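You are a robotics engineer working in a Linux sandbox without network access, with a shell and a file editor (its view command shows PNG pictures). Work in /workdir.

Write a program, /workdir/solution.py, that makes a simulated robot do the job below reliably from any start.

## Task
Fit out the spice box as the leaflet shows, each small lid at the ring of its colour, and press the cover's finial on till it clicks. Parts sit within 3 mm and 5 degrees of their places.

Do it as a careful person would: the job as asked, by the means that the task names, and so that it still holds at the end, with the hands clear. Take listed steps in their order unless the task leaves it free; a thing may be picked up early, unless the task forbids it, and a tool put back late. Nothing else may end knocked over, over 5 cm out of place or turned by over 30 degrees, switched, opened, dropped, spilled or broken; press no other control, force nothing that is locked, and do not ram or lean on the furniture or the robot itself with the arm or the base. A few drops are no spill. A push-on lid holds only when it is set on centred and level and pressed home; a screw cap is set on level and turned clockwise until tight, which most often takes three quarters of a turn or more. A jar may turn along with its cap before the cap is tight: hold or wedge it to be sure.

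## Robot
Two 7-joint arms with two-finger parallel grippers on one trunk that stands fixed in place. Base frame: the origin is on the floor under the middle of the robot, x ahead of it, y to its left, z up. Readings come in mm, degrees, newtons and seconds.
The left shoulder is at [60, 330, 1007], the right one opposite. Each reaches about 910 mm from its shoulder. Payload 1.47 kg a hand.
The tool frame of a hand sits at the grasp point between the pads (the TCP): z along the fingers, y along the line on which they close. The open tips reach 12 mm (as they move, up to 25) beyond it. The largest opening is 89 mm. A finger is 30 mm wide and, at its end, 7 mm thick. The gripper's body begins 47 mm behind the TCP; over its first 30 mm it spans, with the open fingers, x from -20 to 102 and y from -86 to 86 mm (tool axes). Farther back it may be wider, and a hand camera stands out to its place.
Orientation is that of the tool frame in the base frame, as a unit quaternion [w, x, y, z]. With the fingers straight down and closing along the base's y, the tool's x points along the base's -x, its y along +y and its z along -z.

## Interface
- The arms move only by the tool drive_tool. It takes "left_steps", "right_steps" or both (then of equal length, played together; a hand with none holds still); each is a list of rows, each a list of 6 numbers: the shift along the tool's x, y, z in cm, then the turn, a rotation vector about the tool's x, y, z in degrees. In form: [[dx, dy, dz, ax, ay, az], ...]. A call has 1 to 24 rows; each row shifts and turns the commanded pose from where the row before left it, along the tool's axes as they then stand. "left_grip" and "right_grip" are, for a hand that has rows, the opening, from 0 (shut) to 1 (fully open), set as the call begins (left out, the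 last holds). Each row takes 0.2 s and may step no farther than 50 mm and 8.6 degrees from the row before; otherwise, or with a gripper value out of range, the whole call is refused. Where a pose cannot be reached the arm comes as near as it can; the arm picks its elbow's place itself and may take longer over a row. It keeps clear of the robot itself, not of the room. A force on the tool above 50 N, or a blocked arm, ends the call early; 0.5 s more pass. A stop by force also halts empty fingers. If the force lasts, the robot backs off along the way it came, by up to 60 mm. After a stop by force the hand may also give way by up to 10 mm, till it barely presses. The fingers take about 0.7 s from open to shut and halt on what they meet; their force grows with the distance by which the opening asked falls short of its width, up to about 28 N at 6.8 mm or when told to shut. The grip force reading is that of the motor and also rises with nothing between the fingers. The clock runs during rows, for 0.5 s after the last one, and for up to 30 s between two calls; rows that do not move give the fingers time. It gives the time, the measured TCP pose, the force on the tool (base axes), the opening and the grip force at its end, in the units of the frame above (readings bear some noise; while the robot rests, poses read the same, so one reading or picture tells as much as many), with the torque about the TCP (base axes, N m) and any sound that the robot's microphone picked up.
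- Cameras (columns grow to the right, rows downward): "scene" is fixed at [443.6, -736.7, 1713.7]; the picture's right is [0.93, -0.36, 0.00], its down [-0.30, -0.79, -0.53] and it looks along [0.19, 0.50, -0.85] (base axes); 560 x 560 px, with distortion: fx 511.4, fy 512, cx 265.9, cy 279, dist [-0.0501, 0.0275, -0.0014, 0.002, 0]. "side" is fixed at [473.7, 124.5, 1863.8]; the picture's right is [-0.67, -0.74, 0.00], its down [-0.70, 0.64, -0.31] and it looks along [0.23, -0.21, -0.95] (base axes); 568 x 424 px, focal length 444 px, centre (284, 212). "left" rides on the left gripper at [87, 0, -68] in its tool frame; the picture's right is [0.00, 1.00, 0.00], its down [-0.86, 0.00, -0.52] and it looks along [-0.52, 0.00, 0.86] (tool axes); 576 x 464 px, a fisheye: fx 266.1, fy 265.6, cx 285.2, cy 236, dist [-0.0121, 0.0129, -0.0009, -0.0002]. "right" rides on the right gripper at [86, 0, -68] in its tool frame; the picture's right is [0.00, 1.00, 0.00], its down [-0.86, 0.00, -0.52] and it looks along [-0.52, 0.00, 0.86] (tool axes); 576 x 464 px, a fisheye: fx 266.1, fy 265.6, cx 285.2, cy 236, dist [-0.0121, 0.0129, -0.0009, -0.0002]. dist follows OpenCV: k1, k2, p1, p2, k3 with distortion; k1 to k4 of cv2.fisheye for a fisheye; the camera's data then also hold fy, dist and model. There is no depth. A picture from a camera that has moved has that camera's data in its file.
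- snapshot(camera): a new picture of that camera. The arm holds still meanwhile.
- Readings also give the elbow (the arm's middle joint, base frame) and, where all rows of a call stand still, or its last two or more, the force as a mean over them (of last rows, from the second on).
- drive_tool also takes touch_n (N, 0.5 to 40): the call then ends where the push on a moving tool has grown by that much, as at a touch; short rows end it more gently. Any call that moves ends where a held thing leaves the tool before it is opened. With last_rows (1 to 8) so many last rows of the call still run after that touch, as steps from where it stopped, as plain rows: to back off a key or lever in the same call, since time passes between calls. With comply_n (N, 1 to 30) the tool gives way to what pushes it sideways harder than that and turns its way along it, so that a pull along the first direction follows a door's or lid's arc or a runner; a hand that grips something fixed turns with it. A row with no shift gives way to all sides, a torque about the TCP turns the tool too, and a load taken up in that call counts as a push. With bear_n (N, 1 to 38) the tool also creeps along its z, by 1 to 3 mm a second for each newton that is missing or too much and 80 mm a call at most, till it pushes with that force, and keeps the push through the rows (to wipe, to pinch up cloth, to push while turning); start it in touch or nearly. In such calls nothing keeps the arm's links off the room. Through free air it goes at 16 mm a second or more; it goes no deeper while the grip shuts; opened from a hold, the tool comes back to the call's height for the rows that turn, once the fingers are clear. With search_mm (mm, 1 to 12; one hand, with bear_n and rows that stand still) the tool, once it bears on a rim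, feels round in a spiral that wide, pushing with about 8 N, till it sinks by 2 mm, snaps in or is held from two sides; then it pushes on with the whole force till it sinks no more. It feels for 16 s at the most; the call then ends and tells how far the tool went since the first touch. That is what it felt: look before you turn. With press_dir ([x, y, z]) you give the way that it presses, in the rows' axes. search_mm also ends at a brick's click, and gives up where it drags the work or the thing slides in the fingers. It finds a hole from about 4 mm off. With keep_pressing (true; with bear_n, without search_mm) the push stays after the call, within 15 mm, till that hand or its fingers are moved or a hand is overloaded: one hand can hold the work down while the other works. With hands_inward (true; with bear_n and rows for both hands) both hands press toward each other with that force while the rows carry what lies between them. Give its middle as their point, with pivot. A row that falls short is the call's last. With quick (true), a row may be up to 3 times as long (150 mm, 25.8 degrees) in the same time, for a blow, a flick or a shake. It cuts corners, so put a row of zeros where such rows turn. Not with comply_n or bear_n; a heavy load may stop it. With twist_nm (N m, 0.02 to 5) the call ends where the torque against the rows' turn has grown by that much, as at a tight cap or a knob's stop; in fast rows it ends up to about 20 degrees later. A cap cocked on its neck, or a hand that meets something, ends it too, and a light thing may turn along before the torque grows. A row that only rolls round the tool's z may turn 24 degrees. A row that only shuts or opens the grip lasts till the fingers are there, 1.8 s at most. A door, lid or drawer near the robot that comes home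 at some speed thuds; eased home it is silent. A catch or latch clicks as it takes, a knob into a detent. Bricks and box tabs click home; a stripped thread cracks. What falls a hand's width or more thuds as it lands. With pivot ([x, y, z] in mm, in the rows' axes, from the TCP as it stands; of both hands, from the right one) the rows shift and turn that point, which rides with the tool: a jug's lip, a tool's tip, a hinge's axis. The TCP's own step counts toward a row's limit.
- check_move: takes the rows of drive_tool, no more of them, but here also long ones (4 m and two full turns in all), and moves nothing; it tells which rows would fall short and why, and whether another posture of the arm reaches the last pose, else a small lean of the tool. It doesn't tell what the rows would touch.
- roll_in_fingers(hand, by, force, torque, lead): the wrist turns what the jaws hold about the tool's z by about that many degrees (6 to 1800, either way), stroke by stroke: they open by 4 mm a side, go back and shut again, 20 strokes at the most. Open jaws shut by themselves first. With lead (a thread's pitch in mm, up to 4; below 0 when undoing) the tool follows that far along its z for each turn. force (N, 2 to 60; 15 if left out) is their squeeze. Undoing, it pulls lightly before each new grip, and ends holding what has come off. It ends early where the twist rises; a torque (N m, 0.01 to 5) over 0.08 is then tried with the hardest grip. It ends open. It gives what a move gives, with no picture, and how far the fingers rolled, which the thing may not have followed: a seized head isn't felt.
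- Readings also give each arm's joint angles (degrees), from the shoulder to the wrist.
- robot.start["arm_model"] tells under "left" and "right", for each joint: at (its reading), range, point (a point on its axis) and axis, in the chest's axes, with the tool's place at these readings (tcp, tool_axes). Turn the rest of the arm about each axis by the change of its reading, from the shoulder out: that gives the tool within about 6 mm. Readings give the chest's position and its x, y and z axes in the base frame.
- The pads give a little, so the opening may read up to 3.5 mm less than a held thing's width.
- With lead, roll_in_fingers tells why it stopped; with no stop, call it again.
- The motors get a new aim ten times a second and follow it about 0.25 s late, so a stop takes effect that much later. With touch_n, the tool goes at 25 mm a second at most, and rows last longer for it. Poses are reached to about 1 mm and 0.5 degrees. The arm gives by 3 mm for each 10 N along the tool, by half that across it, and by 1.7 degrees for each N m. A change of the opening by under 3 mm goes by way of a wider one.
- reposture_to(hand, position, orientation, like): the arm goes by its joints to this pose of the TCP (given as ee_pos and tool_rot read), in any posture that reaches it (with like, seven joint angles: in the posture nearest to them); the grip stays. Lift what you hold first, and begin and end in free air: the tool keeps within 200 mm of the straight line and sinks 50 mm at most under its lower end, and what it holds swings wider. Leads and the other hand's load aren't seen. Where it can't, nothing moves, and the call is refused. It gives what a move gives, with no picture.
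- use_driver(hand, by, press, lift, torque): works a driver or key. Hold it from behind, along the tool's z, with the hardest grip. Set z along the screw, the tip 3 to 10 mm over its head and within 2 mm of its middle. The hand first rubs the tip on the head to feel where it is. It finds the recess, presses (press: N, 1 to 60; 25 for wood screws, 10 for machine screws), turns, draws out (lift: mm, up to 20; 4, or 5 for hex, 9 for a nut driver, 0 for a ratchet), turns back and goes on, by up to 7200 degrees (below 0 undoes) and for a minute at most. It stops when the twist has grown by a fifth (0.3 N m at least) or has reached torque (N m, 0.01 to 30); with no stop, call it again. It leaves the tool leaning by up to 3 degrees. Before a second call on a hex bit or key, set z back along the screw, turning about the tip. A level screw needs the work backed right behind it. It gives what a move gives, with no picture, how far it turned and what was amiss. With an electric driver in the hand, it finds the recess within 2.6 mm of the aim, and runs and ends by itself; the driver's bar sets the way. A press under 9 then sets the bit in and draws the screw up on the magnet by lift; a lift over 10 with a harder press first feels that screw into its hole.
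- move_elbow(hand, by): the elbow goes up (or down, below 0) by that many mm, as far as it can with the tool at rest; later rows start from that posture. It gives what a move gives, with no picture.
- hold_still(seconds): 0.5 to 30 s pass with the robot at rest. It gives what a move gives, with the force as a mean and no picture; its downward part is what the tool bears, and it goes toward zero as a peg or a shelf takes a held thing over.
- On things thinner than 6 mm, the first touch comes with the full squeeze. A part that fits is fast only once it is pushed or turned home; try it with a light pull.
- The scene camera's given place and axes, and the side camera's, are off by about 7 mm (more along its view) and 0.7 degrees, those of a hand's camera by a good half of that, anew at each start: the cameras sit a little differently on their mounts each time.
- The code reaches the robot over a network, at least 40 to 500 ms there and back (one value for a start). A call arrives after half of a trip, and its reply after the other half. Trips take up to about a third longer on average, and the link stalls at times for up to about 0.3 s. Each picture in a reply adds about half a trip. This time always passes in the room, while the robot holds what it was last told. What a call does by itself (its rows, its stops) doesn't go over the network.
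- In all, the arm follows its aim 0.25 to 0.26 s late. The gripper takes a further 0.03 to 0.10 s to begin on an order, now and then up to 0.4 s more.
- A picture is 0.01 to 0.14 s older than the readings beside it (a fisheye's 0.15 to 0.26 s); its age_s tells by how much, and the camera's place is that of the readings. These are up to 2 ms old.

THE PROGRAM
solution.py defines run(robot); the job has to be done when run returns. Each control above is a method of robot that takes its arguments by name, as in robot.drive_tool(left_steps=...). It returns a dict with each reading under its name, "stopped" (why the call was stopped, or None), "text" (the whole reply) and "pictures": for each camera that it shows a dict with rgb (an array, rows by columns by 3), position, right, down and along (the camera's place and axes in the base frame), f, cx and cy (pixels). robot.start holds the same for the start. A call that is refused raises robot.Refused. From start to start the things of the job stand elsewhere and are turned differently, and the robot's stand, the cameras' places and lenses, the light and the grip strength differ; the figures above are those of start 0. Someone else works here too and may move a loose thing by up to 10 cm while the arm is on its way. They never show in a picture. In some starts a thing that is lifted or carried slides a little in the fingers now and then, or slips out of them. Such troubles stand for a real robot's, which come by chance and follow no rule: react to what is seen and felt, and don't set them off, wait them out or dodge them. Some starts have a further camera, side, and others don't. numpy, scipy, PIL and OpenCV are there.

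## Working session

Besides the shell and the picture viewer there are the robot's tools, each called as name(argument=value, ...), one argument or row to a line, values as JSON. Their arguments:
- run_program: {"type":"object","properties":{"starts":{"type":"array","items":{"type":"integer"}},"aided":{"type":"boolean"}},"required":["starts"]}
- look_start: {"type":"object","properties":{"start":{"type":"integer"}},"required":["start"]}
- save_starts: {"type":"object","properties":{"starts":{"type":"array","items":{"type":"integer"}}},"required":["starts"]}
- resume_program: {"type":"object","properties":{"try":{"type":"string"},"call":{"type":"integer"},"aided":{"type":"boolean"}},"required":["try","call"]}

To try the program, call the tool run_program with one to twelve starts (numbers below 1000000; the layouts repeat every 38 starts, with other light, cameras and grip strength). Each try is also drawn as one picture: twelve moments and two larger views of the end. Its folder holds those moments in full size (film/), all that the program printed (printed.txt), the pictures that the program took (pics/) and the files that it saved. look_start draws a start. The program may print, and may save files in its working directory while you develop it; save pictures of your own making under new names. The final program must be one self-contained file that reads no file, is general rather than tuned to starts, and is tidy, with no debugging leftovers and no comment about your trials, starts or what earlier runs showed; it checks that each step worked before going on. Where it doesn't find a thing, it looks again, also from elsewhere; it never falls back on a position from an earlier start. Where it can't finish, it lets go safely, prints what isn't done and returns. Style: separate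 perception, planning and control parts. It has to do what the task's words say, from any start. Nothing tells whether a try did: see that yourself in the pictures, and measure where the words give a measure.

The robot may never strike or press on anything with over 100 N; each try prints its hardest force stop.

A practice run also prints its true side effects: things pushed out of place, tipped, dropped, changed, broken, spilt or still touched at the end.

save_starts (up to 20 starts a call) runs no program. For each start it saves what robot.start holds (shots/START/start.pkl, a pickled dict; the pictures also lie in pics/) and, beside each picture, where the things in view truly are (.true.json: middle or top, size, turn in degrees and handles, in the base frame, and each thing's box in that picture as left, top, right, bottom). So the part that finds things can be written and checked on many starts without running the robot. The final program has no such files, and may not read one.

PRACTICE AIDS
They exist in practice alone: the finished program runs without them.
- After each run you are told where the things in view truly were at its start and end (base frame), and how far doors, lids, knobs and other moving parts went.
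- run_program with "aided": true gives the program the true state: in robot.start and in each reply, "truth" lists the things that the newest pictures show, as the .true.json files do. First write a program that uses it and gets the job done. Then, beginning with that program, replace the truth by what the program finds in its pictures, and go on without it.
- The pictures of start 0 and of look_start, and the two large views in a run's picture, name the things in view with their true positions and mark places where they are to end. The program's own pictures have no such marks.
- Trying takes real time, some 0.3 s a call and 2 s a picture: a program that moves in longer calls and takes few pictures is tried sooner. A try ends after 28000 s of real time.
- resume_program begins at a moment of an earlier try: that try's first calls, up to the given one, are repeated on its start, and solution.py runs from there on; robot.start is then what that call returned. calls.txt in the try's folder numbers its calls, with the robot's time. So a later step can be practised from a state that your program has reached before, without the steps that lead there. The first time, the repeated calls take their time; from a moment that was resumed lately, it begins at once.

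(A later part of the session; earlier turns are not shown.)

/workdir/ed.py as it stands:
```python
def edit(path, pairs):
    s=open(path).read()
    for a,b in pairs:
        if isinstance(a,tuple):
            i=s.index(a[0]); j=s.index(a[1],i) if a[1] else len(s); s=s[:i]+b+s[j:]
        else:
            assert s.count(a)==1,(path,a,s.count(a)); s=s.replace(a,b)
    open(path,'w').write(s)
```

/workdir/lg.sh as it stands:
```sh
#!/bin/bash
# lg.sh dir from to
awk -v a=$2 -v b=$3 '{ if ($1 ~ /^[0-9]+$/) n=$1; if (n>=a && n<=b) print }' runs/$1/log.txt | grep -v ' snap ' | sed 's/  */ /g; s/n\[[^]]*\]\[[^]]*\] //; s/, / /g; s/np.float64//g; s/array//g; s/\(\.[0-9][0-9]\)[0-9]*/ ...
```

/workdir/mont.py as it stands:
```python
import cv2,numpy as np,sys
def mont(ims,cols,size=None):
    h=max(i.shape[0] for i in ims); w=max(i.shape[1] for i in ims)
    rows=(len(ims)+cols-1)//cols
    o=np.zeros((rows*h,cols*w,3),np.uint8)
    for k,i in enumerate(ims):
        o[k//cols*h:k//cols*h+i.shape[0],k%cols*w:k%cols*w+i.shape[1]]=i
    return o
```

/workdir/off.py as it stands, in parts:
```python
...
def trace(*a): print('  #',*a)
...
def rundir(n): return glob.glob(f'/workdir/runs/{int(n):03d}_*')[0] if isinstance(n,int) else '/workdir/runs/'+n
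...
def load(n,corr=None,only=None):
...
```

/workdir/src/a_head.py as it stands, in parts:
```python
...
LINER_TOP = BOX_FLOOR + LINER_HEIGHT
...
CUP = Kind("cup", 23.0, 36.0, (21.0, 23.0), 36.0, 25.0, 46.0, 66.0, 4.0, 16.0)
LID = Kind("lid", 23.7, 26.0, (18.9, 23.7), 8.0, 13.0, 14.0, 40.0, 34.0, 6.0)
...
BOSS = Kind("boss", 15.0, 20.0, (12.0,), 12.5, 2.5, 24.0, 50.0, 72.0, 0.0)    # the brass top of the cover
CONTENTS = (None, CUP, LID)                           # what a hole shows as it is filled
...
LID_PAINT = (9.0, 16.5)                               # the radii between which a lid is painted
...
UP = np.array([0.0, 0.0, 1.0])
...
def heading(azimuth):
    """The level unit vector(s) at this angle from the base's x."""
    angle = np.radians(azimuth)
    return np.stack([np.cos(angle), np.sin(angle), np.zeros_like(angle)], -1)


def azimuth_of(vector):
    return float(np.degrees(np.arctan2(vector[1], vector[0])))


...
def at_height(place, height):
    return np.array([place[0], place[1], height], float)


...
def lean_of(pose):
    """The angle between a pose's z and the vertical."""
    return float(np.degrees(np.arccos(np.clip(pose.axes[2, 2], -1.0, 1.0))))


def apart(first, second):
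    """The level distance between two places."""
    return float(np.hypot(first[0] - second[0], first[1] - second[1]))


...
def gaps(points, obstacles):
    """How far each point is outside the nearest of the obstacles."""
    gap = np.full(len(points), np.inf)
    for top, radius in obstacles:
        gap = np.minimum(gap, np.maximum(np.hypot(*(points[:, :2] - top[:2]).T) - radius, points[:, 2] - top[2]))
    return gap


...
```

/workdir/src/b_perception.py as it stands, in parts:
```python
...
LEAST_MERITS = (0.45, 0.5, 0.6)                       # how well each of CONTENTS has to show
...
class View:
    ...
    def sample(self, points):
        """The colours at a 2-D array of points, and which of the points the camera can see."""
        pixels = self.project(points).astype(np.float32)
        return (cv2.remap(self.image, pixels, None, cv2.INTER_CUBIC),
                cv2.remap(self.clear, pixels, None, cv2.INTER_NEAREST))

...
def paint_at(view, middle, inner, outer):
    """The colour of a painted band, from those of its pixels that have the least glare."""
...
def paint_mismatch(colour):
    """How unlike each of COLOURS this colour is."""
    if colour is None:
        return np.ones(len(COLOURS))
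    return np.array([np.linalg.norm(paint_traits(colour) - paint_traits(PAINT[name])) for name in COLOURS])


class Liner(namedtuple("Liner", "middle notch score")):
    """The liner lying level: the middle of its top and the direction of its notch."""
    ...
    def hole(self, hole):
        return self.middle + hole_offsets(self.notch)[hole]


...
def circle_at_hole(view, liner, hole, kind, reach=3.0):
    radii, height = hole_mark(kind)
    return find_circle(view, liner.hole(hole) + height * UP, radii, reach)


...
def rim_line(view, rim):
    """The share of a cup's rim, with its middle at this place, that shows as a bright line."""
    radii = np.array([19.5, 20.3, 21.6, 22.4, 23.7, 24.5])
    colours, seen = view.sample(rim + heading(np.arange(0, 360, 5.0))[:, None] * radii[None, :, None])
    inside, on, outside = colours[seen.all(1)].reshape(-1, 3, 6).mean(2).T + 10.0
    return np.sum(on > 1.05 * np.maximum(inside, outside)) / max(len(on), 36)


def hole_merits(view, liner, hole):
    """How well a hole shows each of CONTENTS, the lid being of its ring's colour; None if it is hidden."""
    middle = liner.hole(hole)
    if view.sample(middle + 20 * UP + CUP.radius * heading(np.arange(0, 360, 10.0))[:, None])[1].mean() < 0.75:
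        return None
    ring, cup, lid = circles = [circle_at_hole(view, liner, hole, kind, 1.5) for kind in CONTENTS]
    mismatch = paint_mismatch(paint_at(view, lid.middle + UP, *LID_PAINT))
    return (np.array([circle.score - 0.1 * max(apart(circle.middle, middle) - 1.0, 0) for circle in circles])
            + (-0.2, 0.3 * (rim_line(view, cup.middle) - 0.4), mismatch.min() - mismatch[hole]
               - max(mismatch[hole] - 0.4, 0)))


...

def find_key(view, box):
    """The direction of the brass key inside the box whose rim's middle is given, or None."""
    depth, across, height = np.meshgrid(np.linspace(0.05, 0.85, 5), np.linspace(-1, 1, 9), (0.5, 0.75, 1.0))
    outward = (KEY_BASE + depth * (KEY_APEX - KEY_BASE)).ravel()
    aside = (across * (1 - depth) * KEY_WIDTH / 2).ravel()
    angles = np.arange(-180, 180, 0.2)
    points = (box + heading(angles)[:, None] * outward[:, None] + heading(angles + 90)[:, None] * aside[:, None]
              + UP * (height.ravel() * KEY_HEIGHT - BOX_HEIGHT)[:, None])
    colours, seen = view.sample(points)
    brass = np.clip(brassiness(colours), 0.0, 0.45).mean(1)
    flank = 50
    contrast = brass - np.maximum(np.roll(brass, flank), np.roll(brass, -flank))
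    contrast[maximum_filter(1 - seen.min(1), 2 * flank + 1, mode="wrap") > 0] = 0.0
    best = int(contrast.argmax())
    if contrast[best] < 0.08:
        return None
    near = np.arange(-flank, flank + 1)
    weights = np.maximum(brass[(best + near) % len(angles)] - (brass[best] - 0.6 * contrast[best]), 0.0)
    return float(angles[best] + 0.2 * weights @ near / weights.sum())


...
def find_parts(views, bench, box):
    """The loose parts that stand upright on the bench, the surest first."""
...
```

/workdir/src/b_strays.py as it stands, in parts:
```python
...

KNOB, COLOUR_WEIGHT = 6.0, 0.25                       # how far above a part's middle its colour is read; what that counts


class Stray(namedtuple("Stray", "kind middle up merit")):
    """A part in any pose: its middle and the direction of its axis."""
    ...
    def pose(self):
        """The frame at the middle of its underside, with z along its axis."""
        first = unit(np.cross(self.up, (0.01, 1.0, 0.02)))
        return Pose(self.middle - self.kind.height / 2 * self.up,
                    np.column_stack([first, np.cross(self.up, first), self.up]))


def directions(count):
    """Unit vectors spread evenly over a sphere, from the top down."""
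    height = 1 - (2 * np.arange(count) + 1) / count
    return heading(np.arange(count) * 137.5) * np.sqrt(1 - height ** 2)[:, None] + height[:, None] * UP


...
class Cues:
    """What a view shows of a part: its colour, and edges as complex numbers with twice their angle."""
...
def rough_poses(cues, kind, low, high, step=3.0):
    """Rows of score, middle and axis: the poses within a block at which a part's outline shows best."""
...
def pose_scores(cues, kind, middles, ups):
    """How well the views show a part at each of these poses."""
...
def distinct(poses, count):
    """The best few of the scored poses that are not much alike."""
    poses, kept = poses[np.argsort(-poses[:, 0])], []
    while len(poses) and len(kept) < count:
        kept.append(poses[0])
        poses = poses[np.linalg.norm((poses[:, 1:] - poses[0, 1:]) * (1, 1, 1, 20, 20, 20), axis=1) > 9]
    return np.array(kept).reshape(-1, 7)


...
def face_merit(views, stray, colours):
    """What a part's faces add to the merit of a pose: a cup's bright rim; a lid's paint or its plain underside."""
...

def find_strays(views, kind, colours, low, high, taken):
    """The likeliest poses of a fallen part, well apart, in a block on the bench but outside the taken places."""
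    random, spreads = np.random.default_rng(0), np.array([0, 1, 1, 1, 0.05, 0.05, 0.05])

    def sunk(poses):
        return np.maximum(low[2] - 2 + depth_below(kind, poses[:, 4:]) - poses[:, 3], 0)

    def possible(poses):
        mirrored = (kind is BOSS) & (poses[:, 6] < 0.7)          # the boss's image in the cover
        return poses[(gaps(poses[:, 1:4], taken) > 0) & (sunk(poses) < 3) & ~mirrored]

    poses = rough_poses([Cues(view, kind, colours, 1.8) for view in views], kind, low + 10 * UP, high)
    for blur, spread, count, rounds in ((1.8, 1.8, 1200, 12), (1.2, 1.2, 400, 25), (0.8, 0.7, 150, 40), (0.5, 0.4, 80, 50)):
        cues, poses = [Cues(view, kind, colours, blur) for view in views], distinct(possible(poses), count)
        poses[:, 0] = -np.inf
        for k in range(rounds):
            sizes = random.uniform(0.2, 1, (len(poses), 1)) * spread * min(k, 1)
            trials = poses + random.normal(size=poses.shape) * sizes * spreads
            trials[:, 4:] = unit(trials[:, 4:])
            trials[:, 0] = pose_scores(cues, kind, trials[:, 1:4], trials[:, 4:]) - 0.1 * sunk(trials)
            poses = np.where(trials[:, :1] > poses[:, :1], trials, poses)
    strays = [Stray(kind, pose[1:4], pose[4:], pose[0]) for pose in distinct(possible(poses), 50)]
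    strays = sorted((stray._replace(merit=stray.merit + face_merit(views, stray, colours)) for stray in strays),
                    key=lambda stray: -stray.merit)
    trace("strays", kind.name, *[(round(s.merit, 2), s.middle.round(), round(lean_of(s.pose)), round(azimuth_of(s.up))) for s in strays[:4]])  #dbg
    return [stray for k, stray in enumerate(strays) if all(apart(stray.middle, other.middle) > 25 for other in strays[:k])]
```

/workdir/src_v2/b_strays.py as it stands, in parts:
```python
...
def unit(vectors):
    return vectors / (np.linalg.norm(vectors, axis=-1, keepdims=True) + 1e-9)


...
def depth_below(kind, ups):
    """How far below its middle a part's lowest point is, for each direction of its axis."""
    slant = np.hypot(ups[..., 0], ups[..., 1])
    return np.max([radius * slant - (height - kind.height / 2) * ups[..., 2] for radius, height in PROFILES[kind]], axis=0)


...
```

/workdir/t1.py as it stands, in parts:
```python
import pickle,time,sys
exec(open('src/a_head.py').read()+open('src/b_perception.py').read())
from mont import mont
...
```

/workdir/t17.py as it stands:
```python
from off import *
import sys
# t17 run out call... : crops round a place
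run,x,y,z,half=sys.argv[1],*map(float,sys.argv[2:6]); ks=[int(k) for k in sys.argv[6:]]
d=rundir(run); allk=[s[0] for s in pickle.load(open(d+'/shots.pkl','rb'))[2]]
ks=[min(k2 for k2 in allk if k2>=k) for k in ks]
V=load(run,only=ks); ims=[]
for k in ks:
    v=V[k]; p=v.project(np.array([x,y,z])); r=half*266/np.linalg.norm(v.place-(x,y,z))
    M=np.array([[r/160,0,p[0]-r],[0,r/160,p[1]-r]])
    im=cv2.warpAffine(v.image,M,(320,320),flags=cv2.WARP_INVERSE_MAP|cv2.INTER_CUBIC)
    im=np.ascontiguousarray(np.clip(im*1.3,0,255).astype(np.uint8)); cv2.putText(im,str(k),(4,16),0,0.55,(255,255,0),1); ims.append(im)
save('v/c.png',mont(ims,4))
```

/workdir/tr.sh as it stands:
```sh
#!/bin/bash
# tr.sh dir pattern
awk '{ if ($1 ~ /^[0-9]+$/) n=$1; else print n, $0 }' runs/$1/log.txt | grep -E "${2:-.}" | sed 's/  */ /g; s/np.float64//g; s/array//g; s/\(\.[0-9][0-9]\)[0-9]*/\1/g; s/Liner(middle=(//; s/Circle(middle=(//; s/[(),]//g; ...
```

resume_program(
  try="027_start7",
  call=138,
  aided=true,
)

```text
start 7: the program ran to its end; ended at 251 s after 21 calls; force stops 0; side effects: none; picture: runs/029_start7/film.png
truly, at the start (base frame, mm): spice box middle [770.0, -150.0, 755.0], turned -90.0 degrees; wooden liner middle [805.0, 124.0, 748.0], turned -65.0 degrees; spice cup middle [588.0, 286.0, 758.0], turned -96.0 degrees; white cup lid middle [651.0, -391.0, 753.0], turned -95.0 degrees; spice cup middle [588.0, 180.0, 758.0], turned -105.0 degrees; red cup lid middle [587.0, -474.0, 753.0], turned -89.0 degrees; spice cup middle [599.0, 111.0, 758.0], turned -89.0 degrees; orange cup lid middle [673.0, -542.0, 753.0], turned -95.0 degrees; spice cup middle [591.0, -19.0, 758.0], turned -74.0 degrees; yellow cup lid middle [589.0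, -314.0, 753.0], turned -76.0 degrees; spice cup middle [680.0, 293.0, 758.0], turned -106.0 degrees; green cup lid middle [666.0, -474.0, 753.0], turned -89.0 degrees; spice cup middle [662.0, 158.0, 758.0], turned -90.0 degrees; blue cup lid middle [583.0, -561.0, 753.0], turned -63.0 degrees; spice cup middle [662.0, 78.0, 758.0], turned -90.0 degrees; purple cup lid middle [581.0, -407.0, 753.0], turned -92.0 degrees
truly, at the end (base frame, mm): spice box middle [770.0, -150.0, 755.0], turned -90.0 degrees; spice cup middle [588.0, 286.0, 758.0], turned -96.0 degrees; white cup lid middle [651.0, -391.0, 753.0], turned -95.0 degrees; spice cup middle [588.0, 180.0, 758.0], turned -105.0 degrees; red cup lid middle [587.0, -474.0, 753.0], turned -89.0 degrees; spice cup middle [599.0, 111.0, 758.0], turned -89.0 degrees; orange cup lid middle [673.0, -542.0, 753.0], turned -95.0 degrees; spice cup middle [591.0, -19.0, 758.0], turned -74.0 degrees; yellow cup lid middle [589.0, -314.0, 753.0], turned -76.0 degrees; spice cup middle [680.0, 293.0, 758.0], turned -106.0 degrees; green cup lid middle [666.0, -474.0, 753.0], turned -89.0 degrees; spice cup middle [662.0, 158.0, 758.0], turned -90.0 degrees; blue cup lid middle [583.0, -561.0, 753.0], turned -63.0 degrees; spice cup middle [662.0, 78.0, 758.0], turned -90.0 degrees; purple cup lid middle [581.0, -407.0, 753.0], turned -92.0 degrees; spice cup middle [662.0, -2.0, 758.0], turned -90.0 degrees
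gap 6.475120946539391
top gap -0.9835834425282428
5 [-0.2, 0.22, 3.36] [ 0.32  0.09 -1.98] snap
real 34 cpu 1 clock 250.9 calls 21
```

```bash
cd /workdir && ./tr.sh 026_start11 'stand up finial' 260 | cut -d' ' -f5-; ./lg.sh 026_start11 2267 2281 150 | grep -v ' l '; python3 t17.py 026_start11 622 -170 753 28 2257 2260 2263 2266 && cp v/c.png v/c1.png; python3 t17.py 026_start11 626 -183 753 28 2300 2303 2306 2309; python3 -c "
import cv2,numpy as np
cv2.imwrite('v/c.png',np.vstack([cv2.imread('v/'+f) for f in ('c1.png','c.png')]))"
```

```text
[604.45 -165.57 754.09] 144.68 20.92 0.77 right cost 25.19 w 26.0 z [0.11 -0.01 -0.99] x [0.9 0.43 0.09] spot [615. -180.57 740.02] z [0.82 0.22 -0.53] x [0.51 0.14 0.85] left 92.0
[613.99 -178.2 751.97] 92.47 13.34 0.65 right cost 12.13 w 26.0 z [0.12 0.06 -0.99] x [0.97 0.22 0.13] spot [615. -178.2 740.02] z [0.82 0.22 -0.53] x [0.51 0.14 0.85] left 42.0
[622.34 -169.77 754.04] 83.77 19.28 0.63 right cost 9.15 w 26.0 z [0.11 0.02 -0.99] x [0.94 0.33 0.11] spot [615. -184.77 740.02] z [0.82 0.22 -0.53] x [0.51 0.14 0.85] left 32.0
[626.34 -183.44 754.18] 89.68 1.48 0.66 right cost 9.31 w 26.0 z [0. 0.02 -1.] x [1. 0.03 0.01] spot [615. -183.44 740.02] z [0.82 0.22 -0.53] x [0.51 0.14 0.85] left 32.0
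[625.89 -185.46 752.49] 88.15 1.09 0.67 right cost 9.28 w 26.0 z [0.03 0.02 -1.] x [1. 0.02 0.03] spot [615. -185.46 740.02] z [0.82 0.22 -0.53] x [0.51 0.14 0.85] left 32.0
2267 5295.6 r 6 {'grip': 0.47} [420.5 -225.5 991.9] F [0.3 0.6 0.1] o 42.4 0.1 [ 5 -47 19 169 37 15 -25] 
2268 5298.4 r 0 [550.9 -190.3 991.9] F [-0.1 -0.1 -0.5] o 42.4 0.1 [ 12 2 4 112 -1 60 -3] 
2269 5301.5 r 8 [613.8 -169.2 826.5] F [-0.6 -0.6 0.7] o 42.4 0.1 [ 17 26 0 108 -1 39 -2] 
2270 5305.4 r 12 {'touch_n': 4} [625.7 -168.6 771.9] F [0.6 -0.7 0.6] o 42.4 0.1 [ 16 34 0 106 -1 34 -2] 
2271 5307.5 r 1 {'grip': 0.0} [625.6 -168.7 771.9] F [0.5 0.8 0.6] o 26.3 27.5 [ 16 34 0 106 -1 34 -2] 
2272 5310.0 r 5 [625.8 -169.4 796.3] F [0.2 0.9 -0.6] o 26.3 28.4 [ 16 31 0 106 -1 37 -2] 
2273 5315.3 r 19 [598.7 -189.1 796.5] F [-0.8 -0.5 -0.4] o 26.3 28.2 [ 8 39 7 140 1 -57 -5] 
2274 5318.3 r 10 {'touch_n': 3} [602.6 -188.9 770.6] F [-0.9 1.3 0.0] o 26.3 27.5 [ 8 44 7 137 1 -59 -5] row 8 (right hand): the force on the tool cha
2275 5320.4 r 1 {'grip': 0.52} [602.7 -189.2 770.7] F [0.6 -0.4 0.7] o 45.6 0.0 [ 8 44 7 137 1 -59 -5] 
2276 5322.8 r 4 [570.3 -197.4 793.5] F [1.2 -0.3 0.5] o 45.6 0.1 [ 8 38 7 146 1 -61 -5] 
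2277 5325.9 r 8 [502.3 -214.5 980.2] F [0.5 -0.2 0.1] o 45.6 0.1 [ 6 -16 6 166 -7 -28 6] 
2278 5328.4 r 0 [517.5 -209.8 980.3] F [-0.5 -0.4 -0.6] o 45.6 0.0 [ 8 -18 7 148 6 15 -4] 
2279 5331.0 r 5 [584.7 -192.3 900.4] F [0.5 0.0 0.2] o 45.6 0.2 [ 6 5 8 140 -6 0 5] 
2280 5334.9 r 12 {'grip': 1.0} [540.0 227.8 902.1] F [-0.1 0.3 0.4] o 88.5 0.1 [ 36 37 15 92 -23 18 16] 
```

View /workdir/v/c.png

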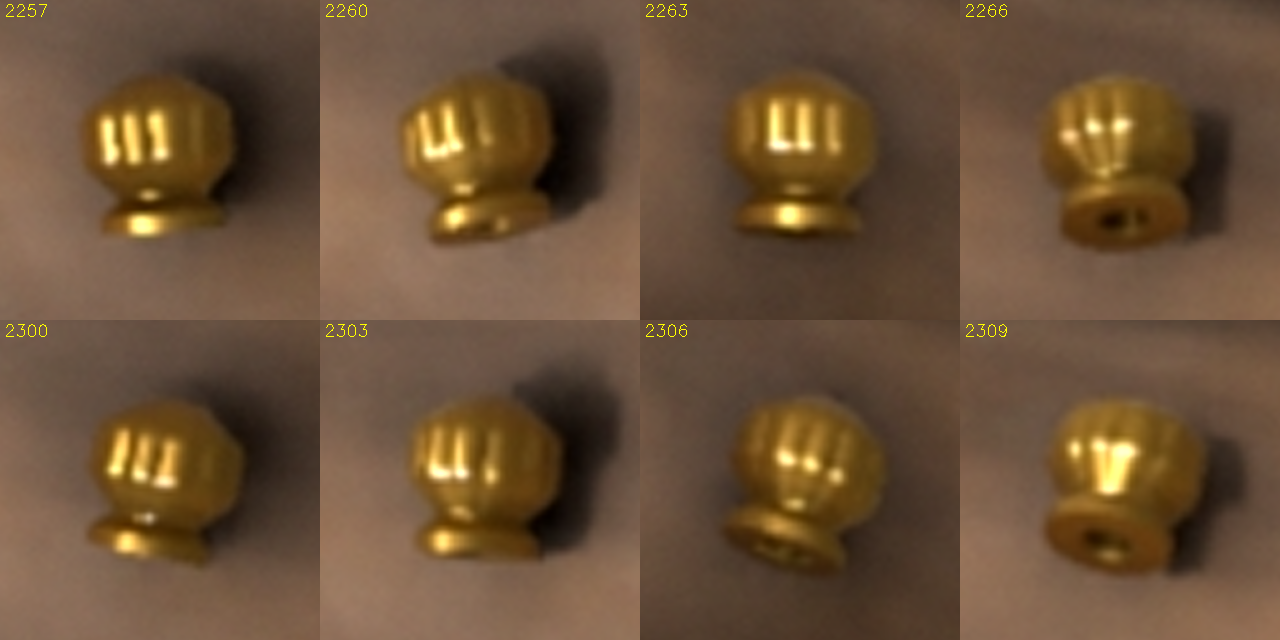

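```bash
cd /workdir && cat > t18.py <<'E'
from off import *
import resource
def rss(): return resource.getrusage(resource.RUSAGE_SELF).ru_maxrss//1024
V=load('026_start9',only=range(755,765)); views=list(V.values())[-4:]; print(list(V),rss())
p=np.array([680,-212,740.]); t=time.time()
r=rough_poses([Cues(v,LID,[3,4],1.8) for v in views],LID,p-(120,120,-10),p+(120,120,90)); print(r.shape,rss(),time.time()-t)
s=find_strays(views,LID,[3,4],p-(120,120,0),p+(120,120,90),[]); print(rss(),time.time()-t)
V=load('026_start9',only=range(80,110)); views=list(V.values())[-6:]; t=time.time()
find_parts(views,740,np.array([777,-148,770.])); print(rss(),time.time()-t)
E
python3 t18.py 2>&1 | grep -v '# part' | cut -c1-200
```

```text
[755, 758, 761, 764] 121
(23857, 7) 293 26.067384243011475
  # strays lid (np.float64(0.8), array([ 680., -214.,  764.]), 72, -138) (np.float64(0.64), array([ 689., -215.,  761.]), 11, -33) (np.float64(0.59), array([ 683., -209.,  765.]), 51, 151) (np.float64
1273 67.221595287323
1273 8.942006826400757
```

```bash
cd /workdir && cat > /tmp/e2.py <<'E'
from ed import edit
edit('src/b_strays.py',[
("        kept.append(poses[0])\n","        kept.append(poses[0].copy())\n"),
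('''KNOB, COLOUR_WEIGHT = 6.0, 0.25                       # how far above a part's middle its colour is read; what that counts
''','''KNOB, COLOUR_WEIGHT = 6.0, 0.25                       # how far above a part's middle its colour is read; what that counts
# The stages of a fit: the blur in pixels, the size of the steps, the poses kept and the steps tried.
FIT_STAGES = ((1.8, 1.8, 1200, 12), (1.2, 1.2, 400, 25), (0.8, 0.7, 150, 40), (0.5, 0.4, 80, 50))
'''),
(("def find_strays(",None),'''def sunk(kind, poses, floor):
    """How much deeper than a fit's error each of these poses reaches under the floor."""
    return np.maximum(floor - 2 + depth_below(kind, poses[:, 4:]) - poses[:, 3], 0)


def fit_poses(views, kind, colours, poses, floor, possible=lambda poses: poses):
    """Moves poses by small random steps for as long as the views agree better; returns the best."""
    random, spreads = np.random.default_rng(0), np.array([0, 1, 1, 1, 0.05, 0.05, 0.05])
    for blur, spread, count, rounds in FIT_STAGES:
        cues, poses = [Cues(view, kind, colours, blur) for view in views], distinct(possible(poses), count)
        poses[:, 0] = -np.inf
        for k in range(rounds):
            sizes = random.uniform(0.2, 1, (len(poses), 1)) * spread * min(k, 1)
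            trials = poses + random.normal(size=poses.shape) * sizes * spreads
            trials[:, 4:] = unit(trials[:, 4:])
            trials[:, 0] = pose_scores(cues, kind, trials[:, 1:4], trials[:, 4:]) - 0.1 * sunk(kind, trials, floor)
            poses = np.where(trials[:, :1] > poses[:, :1], trials, poses)
    return distinct(possible(poses), 50)


def find_strays(views, kind, colours, low, high, taken):
    """The likeliest poses of a fallen part, well apart, in a block on the bench but outside the taken places."""
    def possible(poses):
        mirrored = (kind is BOSS) & (poses[:, 6] < 0.7)          # the boss's image in the cover
        return poses[(gaps(poses[:, 1:4], taken) > 0) & (sunk(kind, poses, low[2]) < 3) & ~mirrored]

    poses = rough_poses([Cues(view, kind, colours, FIT_STAGES[0][0]) for view in views], kind, low + 10 * UP, high)
    strays = [Stray(kind, pose[1:4], pose[4:], pose[0]) for pose in fit_poses(views, kind, colours, poses, low[2], possible)]
    strays = sorted((stray._replace(merit=stray.merit + face_merit(views, stray, colours)) for stray in strays),
                    key=lambda stray: -stray.merit)
    trace("strays", kind.name, *[(round(s.merit, 2), s.middle.round(), round(lean_of(s.pose)), round(azimuth_of(s.up))) for s in strays[:4]])  #dbg
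    return [stray for k, stray in enumerate(strays) if all(apart(stray.middle, other.middle) > 25 for other in strays[:k])]


def lid_at(views, seat, colour):
    """The pose of a lid that sits at its seat, or askew on it."""
    ups = np.vstack([UP, directions(400)[:24]])
    middles = seat + LID.height / 2 * ups + 15 * np.hypot(ups[:, :1], ups[:, 1:2]) * UP
    poses = np.vstack([np.column_stack([np.zeros(len(ups)), middles + shift, ups]) for shift in (0, 10 * ups - 10 * UP)])
    best = fit_poses(views, LID, [colour], poses, seat[2])[0]
    return Stray(LID, best[1:4], best[4:], best[0])
'''),
])
E
python3 /tmp/e2.py; cat > t19.py <<'E'
from off import *
import re
# lid tilt on every four-view inspection
for run in sys.argv[1:]:
    log=open(rundir(run)+'/log.txt').read().split('\n'); snaps=[]; cases=[]; liner=None
    for l in log:
        m=re.match(r'(\d+) snap',l)
        if m: snaps.append(int(m.group(1)))
        m=re.search(r'(calibrated right|# fit|# rim).*Liner\(middle=array\(\[(.*?)\]\), notch=np.float64\((.*?)\)',l)
        if m: liner=Liner(np.array(m.group(2).split(','),float),float(m.group(3)),1)
        m=re.search(r'# hole (\d) 4 \[(.*)\]',l)
        if m:
            me=np.array(m.group(2).split(),float)
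            if me.argmax()==2: cases.append((tuple(snaps[-4:]),int(m.group(1)),me[2],liner))
    ks=sorted({c[0] for c in cases})[-2:]
    V=load(run,only={k for q in ks for k in q})
    for q in ks:
        out=[]; t=time.time()
        for _,h,me,liner in [c for c in cases if c[0]==q]:
            seat=liner.hole(h)+(LID.seat-LINER_TOP)*UP
            s=lid_at([V[k] for k in q],seat,h)
            out.append('%d:%.0f/%.1f/%.1f/%.2f'%(h,lean_of(s.pose),s.pose.place[2]-seat[2],apart(s.pose.place,seat),s.merit))
        print(run[4:],q[-1],*out,'%.0fs'%(time.time()-t))
E
python3 t19.py 026_start6 026_start7 026_start8 026_start9 026_start10 026_start11 026_start13 024_start3 024_start28 024_start5 024_start4
```

```text
Still running in the background as job /tmp/bash_jobs.1000/b3139811e626 (pid 865).
```

```bash
cat /tmp/bash_jobs.1000/b3139811e626/stdout; sleep 120; cat /tmp/bash_jobs.1000/b3139811e626/stdout
```

```text
start6 762 0:1/-0.0/1.4/0.78 1:3/-0.6/0.8/0.79 2:2/-0.7/0.3/0.74 3:2/-0.7/0.7/0.71 4:5/1.2/0.3/0.68 5:2/-1.3/0.7/0.77 6:1/0.5/0.9/0.69 7:3/-0.1/0.1/0.80 37s
start6 821 0:1/-0.4/1.0/0.79 1:0/-0.5/0.1/0.78 2:1/-0.9/0.5/0.75 3:2/-0.7/0.5/0.73 4:8/1.1/0.6/0.69 5:1/-0.6/0.9/0.76 6:2/-0.7/0.4/0.67 7:1/0.3/0.6/0.80 37s
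start7 1386 0:1/0.7/0.6/0.82 1:3/-0.2/1.1/0.87 2:4/-0.4/0.9/0.79 3:3/-0.7/1.5/0.76 4:0/-1.2/1.4/0.81 5:1/-1.4/1.3/0.73 6:1/-0.1/0.3/0.67 7:3/-0.5/1.1/0.65 38s
start7 1419 0:1/-0.7/1.1/0.84 1:3/-0.5/0.6/0.89 2:11/1.9/0.8/0.73 3:5/-0.2/1.6/0.74 4:0/-1.0/1.4/0.83 5:1/-0.7/1.4/0.75 6:1/0.1/0.6/0.66 7:1/-0.1/0.5/0.66 38s
start8 741 0:3/-0.1/0.6/0.79 1:2/-0.6/0.7/0.79 2:3/-0.3/0.4/0.80 5:2/-1.0/0.3/0.79 6:0/0.2/0.4/0.65 7:0/-0.1/0.1/0.80 27s
start8 842 0:1/-0.2/0.8/0.80 1:2/-0.5/0.3/0.78 2:3/-0.7/0.2/0.81 3:2/-1.2/0.9/0.70 4:1/-0.5/0.5/0.82 5:1/-0.8/0.5/0.81 6:2/-0.2/0.7/0.66 7:2/-0.5/0.2/0.80 36s
start9 903 0:3/-0.7/0.5/0.82 1:2/-0.9/1.0/0.84 2:2/-0.5/0.3/0.84 3:2/-0.3/0.6/0.80 4:1/-0.4/0.8/0.88 5:1/-0.4/1.2/0.87 6:1/-0.3/1.1/0.78 7:2/-0.3/0.5/0.80 36s
start9 962 0:1/0.3/0.5/0.81 1:2/-0.5/1.1/0.83 2:2/-0.2/0.2/0.79 3:2/-0.8/0.2/0.82 4:0/0.1/0.9/0.85 5:1/-0.2/1.1/0.80 6:2/-0.2/1.2/0.78 7:2/0.2/0.5/0.77 36s
start10 1398 0:1/-0.4/0.2/0.84 1:2/-0.3/0.6/0.85 2:2/-0.0/0.8/0.83 3:2/-0.3/1.3/0.76 4:0/-0.0/0.2/0.86 5:1/-0.2/1.4/0.87 6:1/-0.1/0.2/0.73 7:1/0.2/0.2/0.84 36s
start10 1434 0:0/-0.5/0.2/0.87 1:3/-0.5/0.6/0.91 2:3/-0.7/0.5/0.88 3:3/-0.2/1.4/0.82 4:1/-0.7/0.1/0.92 5:1/-0.4/1.1/0.91 6:0/0.2/0.4/0.81 7:1/-0.1/0.1/0.83 37s
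start11 1972 0:1/-0.6/0.6/0.79 1:1/-1.3/1.0/0.83 2:1/-1.3/0.7/0.83 3:21/6.1/1.8/0.61 4:0/-1.2/0.4/0.81 5:1/-1.3/0.3/0.76 6:2/0.1/0.3/0.67 7:1/-0.7/0.6/0.79 31s
start11 2085 0:2/-0.3/1.1/0.82 1:1/-1.1/0.6/0.83 2:2/-1.0/0.6/0.81 3:20/6.4/2.6/0.63 4:1/-1.6/0.6/0.81 5:5/-0.0/0.3/0.71 6:1/-0.1/0.6/0.69 7:0/-0.5/0.3/0.79 26s
start13 970 0:1/-0.4/0.7/0.80 1:0/0.1/1.6/0.79 2:2/-0.8/0.2/0.82 3:3/-1.2/0.9/0.75 4:1/-0.2/0.9/0.83 5:1/-0.7/0.4/0.82 6:1/-0.1/0.8/0.71 7:2/-0.4/0.1/0.83 29s
start13 1027 0:2/-0.2/0.8/0.80 1:2/-0.2/2.0/0.83 2:1/-0.9/0.3/0.83 3:0/-1.3/0.7/0.80 4:1/-0.0/1.0/0.85 5:1/-1.4/0.4/0.82 6:1/-0.1/0.6/0.72 7:1/-0.7/0.4/0.82 30s
start3 433 0:1/-0.6/0.7/0.81 1:2/-1.3/1.1/0.77 2:3/-0.8/0.9/0.80 3:21/6.9/1.2/0.62 4:3/-0.9/0.7/0.75 5:0/-1.4/0.6/0.74 6:2/-0.1/0.7/0.65 7:2/-0.4/1.0/0.73 30s
start28 396 0:1/-0.6/0.8/0.75 1:3/-0.6/1.2/0.74 2:5/1.3/1.4/0.76 3:2/-1.1/0.7/0.71 4:0/-0.6/1.2/0.77 5:2/-1.0/1.3/0.72 6:2/0.7/2.6/0.66 7:3/0.7/0.6/0.73 30s
start28 432 0:1/-1.2/0.1/0.72 1:4/-0.5/0.4/0.72 2:3/-0.3/1.1/0.74 3:2/0.1/1.2/0.68 4:0/-0.6/1.0/0.78 5:0/-0.2/0.7/0.72 6:4/0.5/2.2/0.63 7:2/0.6/0.7/0.70 33s
start5 434 0:4/0.4/1.1/0.73 1:3/-0.2/0.2/0.76 2:6/1.3/1.4/0.74 3:2/-0.5/0.7/0.66 4:1/-0.7/0.3/0.79 5:2/-0.2/0.8/0.72 6:2/1.3/1.1/0.66 7:3/0.8/0.3/0.77 29s
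start4 422 0:1/-0.5/1.4/0.80 1:3/-0.4/1.0/0.81 2:5/0.0/1.6/0.83 3:3/-0.6/1.1/0.82 4:1/-0.3/0.9/0.82 5:2/-0.4/1.2/0.71 6:0/-0.4/1.0/0.67 7:3/0.3/0.5/0.64 21s
```

```bash
cd /workdir && cat > t19.py <<'E'
from off import *
import re
def meet(views,points):
    rays=[unit(p-v.place) for v,p in zip(views,points)]
    P=[np.eye(3)-np.outer(r,r) for r in rays]
    x=np.linalg.solve(sum(P),sum(p@v.place for p,v in zip(P,views)))
    return x,max(np.linalg.norm(p@(x-v.place)) for p,v in zip(P,views))
def cases_of(run,kind,last=2):
    log=open(rundir(run)+'/log.txt').read().split('\n'); snaps=[]; cases=[]; liner=None
    for l in log:
        m=re.match(r'(\d+) snap',l)
        if m: snaps.append(int(m.group(1)))
        m=re.search(r'(calibrated right|# fit|# rim).*Liner\(middle=array\(\[(.*?)\]\), notch=np.float64\((.*?)\)',l)
        if m: liner=Liner(np.array(m.group(2).split(','),float),float(m.group(3)),1)
        m=re.search(r'# hole (\d) 4 \[(.*)\]',l)
        if m:
            me=np.array(m.group(2).split(),float)
            if me.argmax()==kind: cases.append((tuple(snaps[-4:]),int(m.group(1)),me[kind],liner))
    ks=sorted({c[0] for c in cases})[-last:]
    V=load(run,only={k for q in ks for k in q})
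    for q in ks: yield q[-1],[V[k] for k in q],[c[1:] for c in cases if c[0]==q]
if __name__=='__main__':
  for run in sys.argv[1:]:
    for k,views,cs in cases_of(run,2):
        out=[]
        for h,me,liner in cs:
            vs=[v for v in views if v.sample(liner.hole(h)+20*UP+CUP.radius*heading(np.arange(0,360,10.))[:,None])[1].mean()>=0.75]
            cc=[circle_at_hole(v,liner,h,LID,3) for v in vs]
            x,r=meet(vs,[c.middle for c in cc])
            out.append('%d:%+.1f/%.1f(%d)'%(h,x[2]-cc[0].middle[2],r,len(vs)))
        print('%-8s%5d'%(run[4:],k),*out)
E
time python3 t19.py 026_start6 026_start7 026_start8 026_start9 026_start10 026_start11 026_start13 024_start3 024_start28 024_start5 024_start4
```

```text
start6    762 0:+0.2/0.2(4) 1:+0.2/0.2(4) 2:+0.7/0.3(4) 3:+0.4/0.0(2) 4:+3.5/1.1(4) 5:+0.4/0.3(4) 6:+0.8/0.3(4) 7:+0.5/0.2(4)
start6    821 0:-0.2/0.1(4) 1:-0.2/0.2(4) 2:+0.4/0.4(4) 3:-0.2/0.0(2) 4:+3.3/1.2(4) 5:+0.4/0.5(4) 6:+0.6/0.3(4) 7:+0.1/0.1(4)
start7   1386 0:+0.1/0.2(4) 1:+0.1/0.3(4) 2:+0.8/0.3(4) 3:+0.3/0.1(2) 4:+0.4/0.1(4) 5:-0.2/0.1(4) 6:+0.3/0.2(4) 7:+0.1/0.3(4)
start7   1419 0:-0.0/0.2(4) 1:+0.1/0.2(4) 2:+0.8/0.3(4) 3:+0.1/0.0(2) 4:+0.2/0.2(4) 5:-0.2/0.2(4) 6:+0.5/0.2(4) 7:+0.0/0.3(4)
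start8    741 0:+0.0/0.1(4) 1:+0.2/0.2(4) 2:+0.8/0.2(4) 5:+0.6/0.6(4) 6:+0.7/0.4(4) 7:+0.4/0.2(4)
start8    842 0:-0.1/0.1(4) 1:+0.1/0.2(4) 2:+0.7/0.2(4) 3:+0.6/0.2(2) 4:+0.5/0.2(4) 5:+0.5/0.4(4) 6:+0.6/0.5(4) 7:+0.4/0.2(4)
start9    903 0:-0.1/0.2(4) 1:-0.0/0.2(4) 2:+0.3/0.2(4) 3:+0.2/0.0(2) 4:-0.1/0.2(4) 5:-0.3/0.2(4) 6:+0.2/0.1(4) 7:+0.1/0.2(4)
start9    962 0:+0.2/0.2(4) 1:+0.3/0.2(4) 2:+0.6/0.2(4) 3:+0.5/0.1(2) 4:+0.3/0.2(4) 5:+0.3/0.2(4) 6:+0.8/0.2(4) 7:+0.5/0.2(4)
start10  1398 0:+0.4/0.2(4) 1:+0.4/0.1(4) 2:+0.8/0.2(4) 3:+0.7/0.1(2) 4:+0.5/0.3(4) 5:+0.3/0.2(4) 6:+0.7/0.3(4) 7:+0.4/0.3(4)
start10  1434 0:+0.3/0.2(4) 1:+0.3/0.2(4) 2:+0.6/0.1(4) 3:+0.3/0.0(2) 4:+0.3/0.1(4) 5:+0.2/0.2(4) 6:+0.5/0.1(4) 7:+0.4/0.1(4)
start11  1972 0:-0.1/0.2(4) 1:-0.1/0.2(4) 2:+0.4/0.2(4) 3:+0.1/0.0(2) 4:+0.1/0.3(4) 5:-0.0/0.2(4) 6:+0.6/0.2(4) 7:+0.2/0.3(4)
start11  2085 0:-0.1/0.3(4) 1:-0.2/0.3(4) 2:+0.4/0.4(4) 3:+0.2/0.1(2) 4:+0.2/0.4(4) 5:+0.0/0.3(4) 6:+0.7/0.1(4) 7:+0.2/0.3(4)
start13   970 0:+0.2/0.2(4) 1:+0.1/0.2(4) 2:+0.3/0.2(4) 3:-0.4/0.1(2) 4:+0.4/0.4(4) 5:+0.6/0.4(4) 6:+1.1/0.3(4) 7:+0.2/0.2(4)
start13  1027 0:-0.2/0.2(4) 1:-0.3/0.2(4) 2:-0.1/0.2(4) 3:-0.4/0.0(2) 4:-0.1/0.3(4) 5:-0.4/0.2(4) 6:+0.6/0.3(4) 7:-0.2/0.3(4)
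start3    433 0:-0.8/0.3(4) 1:-0.5/0.4(4) 2:+0.4/0.2(4) 3:+0.7/0.1(2) 4:-0.1/0.3(4) 5:-0.2/0.6(4) 6:-0.1/0.4(4) 7:-0.3/0.3(4)
start28   396 0:+0.4/0.5(4) 1:+0.5/0.4(4) 2:+0.9/0.5(4) 3:-0.3/0.2(2) 4:+1.1/0.5(4) 5:+0.7/0.5(4) 6:+1.4/0.4(4) 7:+0.8/0.5(4)
start28   432 0:+0.8/0.4(4) 1:+0.8/0.4(4) 2:+1.1/0.4(4) 3:+0.6/0.0(2) 4:+1.6/0.5(4) 5:+1.4/0.5(4) 6:+1.7/0.7(4) 7:+1.2/0.5(4)
start5    434 0:+1.5/0.3(4) 1:+1.5/0.4(4) 2:+1.6/0.3(4) 3:+0.5/0.0(2) 4:+1.3/0.4(4) 5:+1.5/0.4(4) 6:+2.1/0.3(4) 7:+1.5/0.3(4)
start4    422 0:+0.3/0.3(4) 1:+0.5/0.3(4) 2:+1.1/0.3(4) 3:+0.5/0.1(2) 4:+0.6/0.3(4) 5:+0.2/0.2(4) 6:+0.8/0.4(4) 7:+0.4/0.3(4)
real	0m15.839s
user	0m15.794s
sys	0m0.223s
```

```bash
cd /workdir && cat > /tmp/e3.py <<'E'
from ed import edit
edit('src/b_strays.py',[(("\n\ndef lid_at(",None),"")])
edit('src/b_perception.py',[
(("def hole_merits(","def find_key("),'''def views_of_hole(views, liner, hole):
    """Those of the views in which the hand doesn't hide the hole."""
    rim = liner.hole(hole) + 20 * UP + CUP.radius * heading(np.arange(0, 360, 10.0))[:, None]
    return [view for view in views if view.sample(rim)[1].mean() >= 0.75]


def hole_merits(view, liner, hole):
    """How well a hole shows each of CONTENTS, the lid being of its ring's colour."""
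    middle = liner.hole(hole)
    _, cup, lid = circles = [circle_at_hole(view, liner, hole, kind, 1.5) for kind in CONTENTS]
    mismatch = paint_mismatch(paint_at(view, lid.middle + UP, *LID_PAINT))
    return (np.array([circle.score - 0.1 * max(apart(circle.middle, middle) - 1.0, 0) for circle in circles])
            + (-0.2, 0.3 * (rim_line(view, cup.middle) - 0.4), mismatch.min() - mismatch[hole]
               - max(mismatch[hole] - 0.4, 0)))


def hole_content(views, liner, hole):
    """What a hole most likely shows, how much better than need be, and how much better than anything else."""
    merits = [hole_merits(view, liner, hole) for view in views_of_hole(views, liner, hole)]
    merits = np.mean(merits or [np.zeros(len(CONTENTS))], axis=0)
    second, best = np.argsort(merits)[-2:]
    trace("hole", hole, len(views), merits)  #dbg
    return CONTENTS[best], merits[best] - LEAST_MERITS[best], merits[best] - merits[second]


def lid_rise(views, liner, hole):
    """How far above its seat a lid is, by where the views' lines of sight to it meet."""
    views = views_of_hole(views, liner, hole)
    if len(views) < 2:
        return 0.0
    middles = [circle_at_hole(view, liner, hole, LID).middle for view in views]
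    across = [np.eye(3) - np.outer(ray, ray) for ray in unit(np.subtract(middles, [view.place for view in views]))]
    return np.linalg.solve(sum(across), sum(plane @ middle for plane, middle in zip(across, middles)))[2] - middles[0][2]


def lids_askew(views, liner, holes):
    """Those of the holes whose lid stands higher than the rest, with its plug on the cup's rim."""
    rises = [lid_rise(views, liner, hole) for hole in holes]
    trace("rises", holes, np.array(rises))  #dbg
    return [hole for hole, rise in zip(holes, rises) if rise > np.clip(np.median(rises), -1.0, 1.2) + 1.7]


'''),
])
E
python3 /tmp/e3.py; cat > t20.py <<'E'
from off import *
cases=[('026_start7',540,552,(732,-202,771)),('026_start11',675,687,(701,-150,771)),('026_start11',802,814,(727,-204,772)),('026_start10',501,513,(707,-102,771))]
for run,a,b,m in cases:
    allk=[s[0] for s in pickle.load(open(rundir(run)+'/shots.pkl','rb'))[2]]
    ka=[k for k in allk if k<=a][-4:]; kb=[k for k in allk if k<=b][-4:]
    V=load(run,only=ka+kb); m=np.array(m,float)
    print(run,a)
    for ks in (ka,kb,ka+kb):
        t=time.time(); find_strays([V[k] for k in ks],CUP,[],at_height(m-15,740),m+15,[])
E
python3 t20.py | sed 's/np.float64//g; s/array//g' | cut -c1-190;  python3 t17.py 026_start11 727 -204 772 45 793 796 799 802 805 808 811 814
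```

```text
026_start7 540
  # strays cup ((0.66), ([ 733., -202.,  770.]), 35, 20) ((0.38), ([ 727., -205.,  777.]), 110, -37) ((0.38), ([ 731., -203.,  767.]), 120, 21) ((0.37), ([ 725., -204.,  773.]), 169, 162)
  # strays cup ((0.74), ([ 732., -202.,  771.]), 36, 23) ((0.37), ([ 729., -202.,  768.]), 121, 29) ((0.36), ([ 726., -201.,  773.]), 112, -37) ((0.35), ([ 729., -204.,  761.]), 171, -20)
  # strays cup ((0.74), ([ 732., -202.,  771.]), 35, 22) ((0.4), ([ 732., -202.,  771.]), 142, -160) ((0.35), ([ 727., -200.,  769.]), 120, 54) ((0.34), ([ 726., -202.,  773.]), 113, -37)
026_start11 675
  # strays cup ((0.46), ([ 702., -149.,  769.]), 39, 88) ((0.45), ([ 701., -149.,  770.]), 142, -91) ((0.39), ([ 703., -151.,  763.]), 159, 75) ((0.39), ([ 702., -151.,  767.]), 124, 80)
  # strays cup ((0.75), ([ 701., -150.,  771.]), 36, 90) ((0.37), ([ 700., -155.,  767.]), 151, -4) ((0.36), ([ 706., -152.,  768.]), 131, 12) ((0.36), ([ 701., -151.,  778.]), 120, 89)
  # strays cup ((0.63), ([ 701., -150.,  772.]), 37, 88) ((0.37), ([ 702., -151.,  767.]), 120, 78) ((0.35), ([ 701., -159.,  774.]), 152, 2) ((0.34), ([ 702., -149.,  767.]), 146, 63)
026_start11 802
  # strays cup ((0.59), ([ 727., -204.,  773.]), 48, 92) ((0.5), ([ 728., -203.,  771.]), 131, -86) ((0.4), ([ 729., -204.,  769.]), 137, 22) ((0.38), ([ 725., -203.,  771.]), 152, 93)
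  # strays cup ((0.81), ([ 728., -203.,  773.]), 47, 94) ((0.37), ([ 721., -201.,  776.]), 47, 70) ((0.37), ([ 727., -203.,  771.]), 130, -88) ((0.36), ([ 727., -203.,  762.]), 165, -97)
  # strays cup ((0.77), ([ 728., -203.,  772.]), 46, 95) ((0.36), ([ 727., -204.,  764.]), 159, 97) ((0.34), ([ 729., -205.,  771.]), 131, 72) ((0.34), ([ 728., -203.,  763.]), 166, -84)
026_start10 501
  # strays cup ((0.58), ([ 707., -103.,  772.]), 134, 92) ((0.53), ([ 707., -102.,  771.]), 46, -87) ((0.35), ([ 708., -110.,  766.]), 170, 89) ((0.33), ([ 706., -102.,  768.]), 108, -32)
  # strays cup ((0.67), ([ 707., -102.,  772.]), 45, -88) ((0.34), ([ 706., -103.,  768.]), 102, -23) ((0.34), ([ 707., -102.,  768.]), 141, -98) ((0.33), ([705., -97., 757.]), 177, 125)
  # strays cup ((0.5), ([ 708., -103.,  771.]), 135, 92) ((0.45), ([ 707., -103.,  771.]), 43, -88) ((0.36), ([ 707., -102.,  769.]), 124, -70) ((0.33), ([ 706., -103.,  771.]), 122, -25)
```

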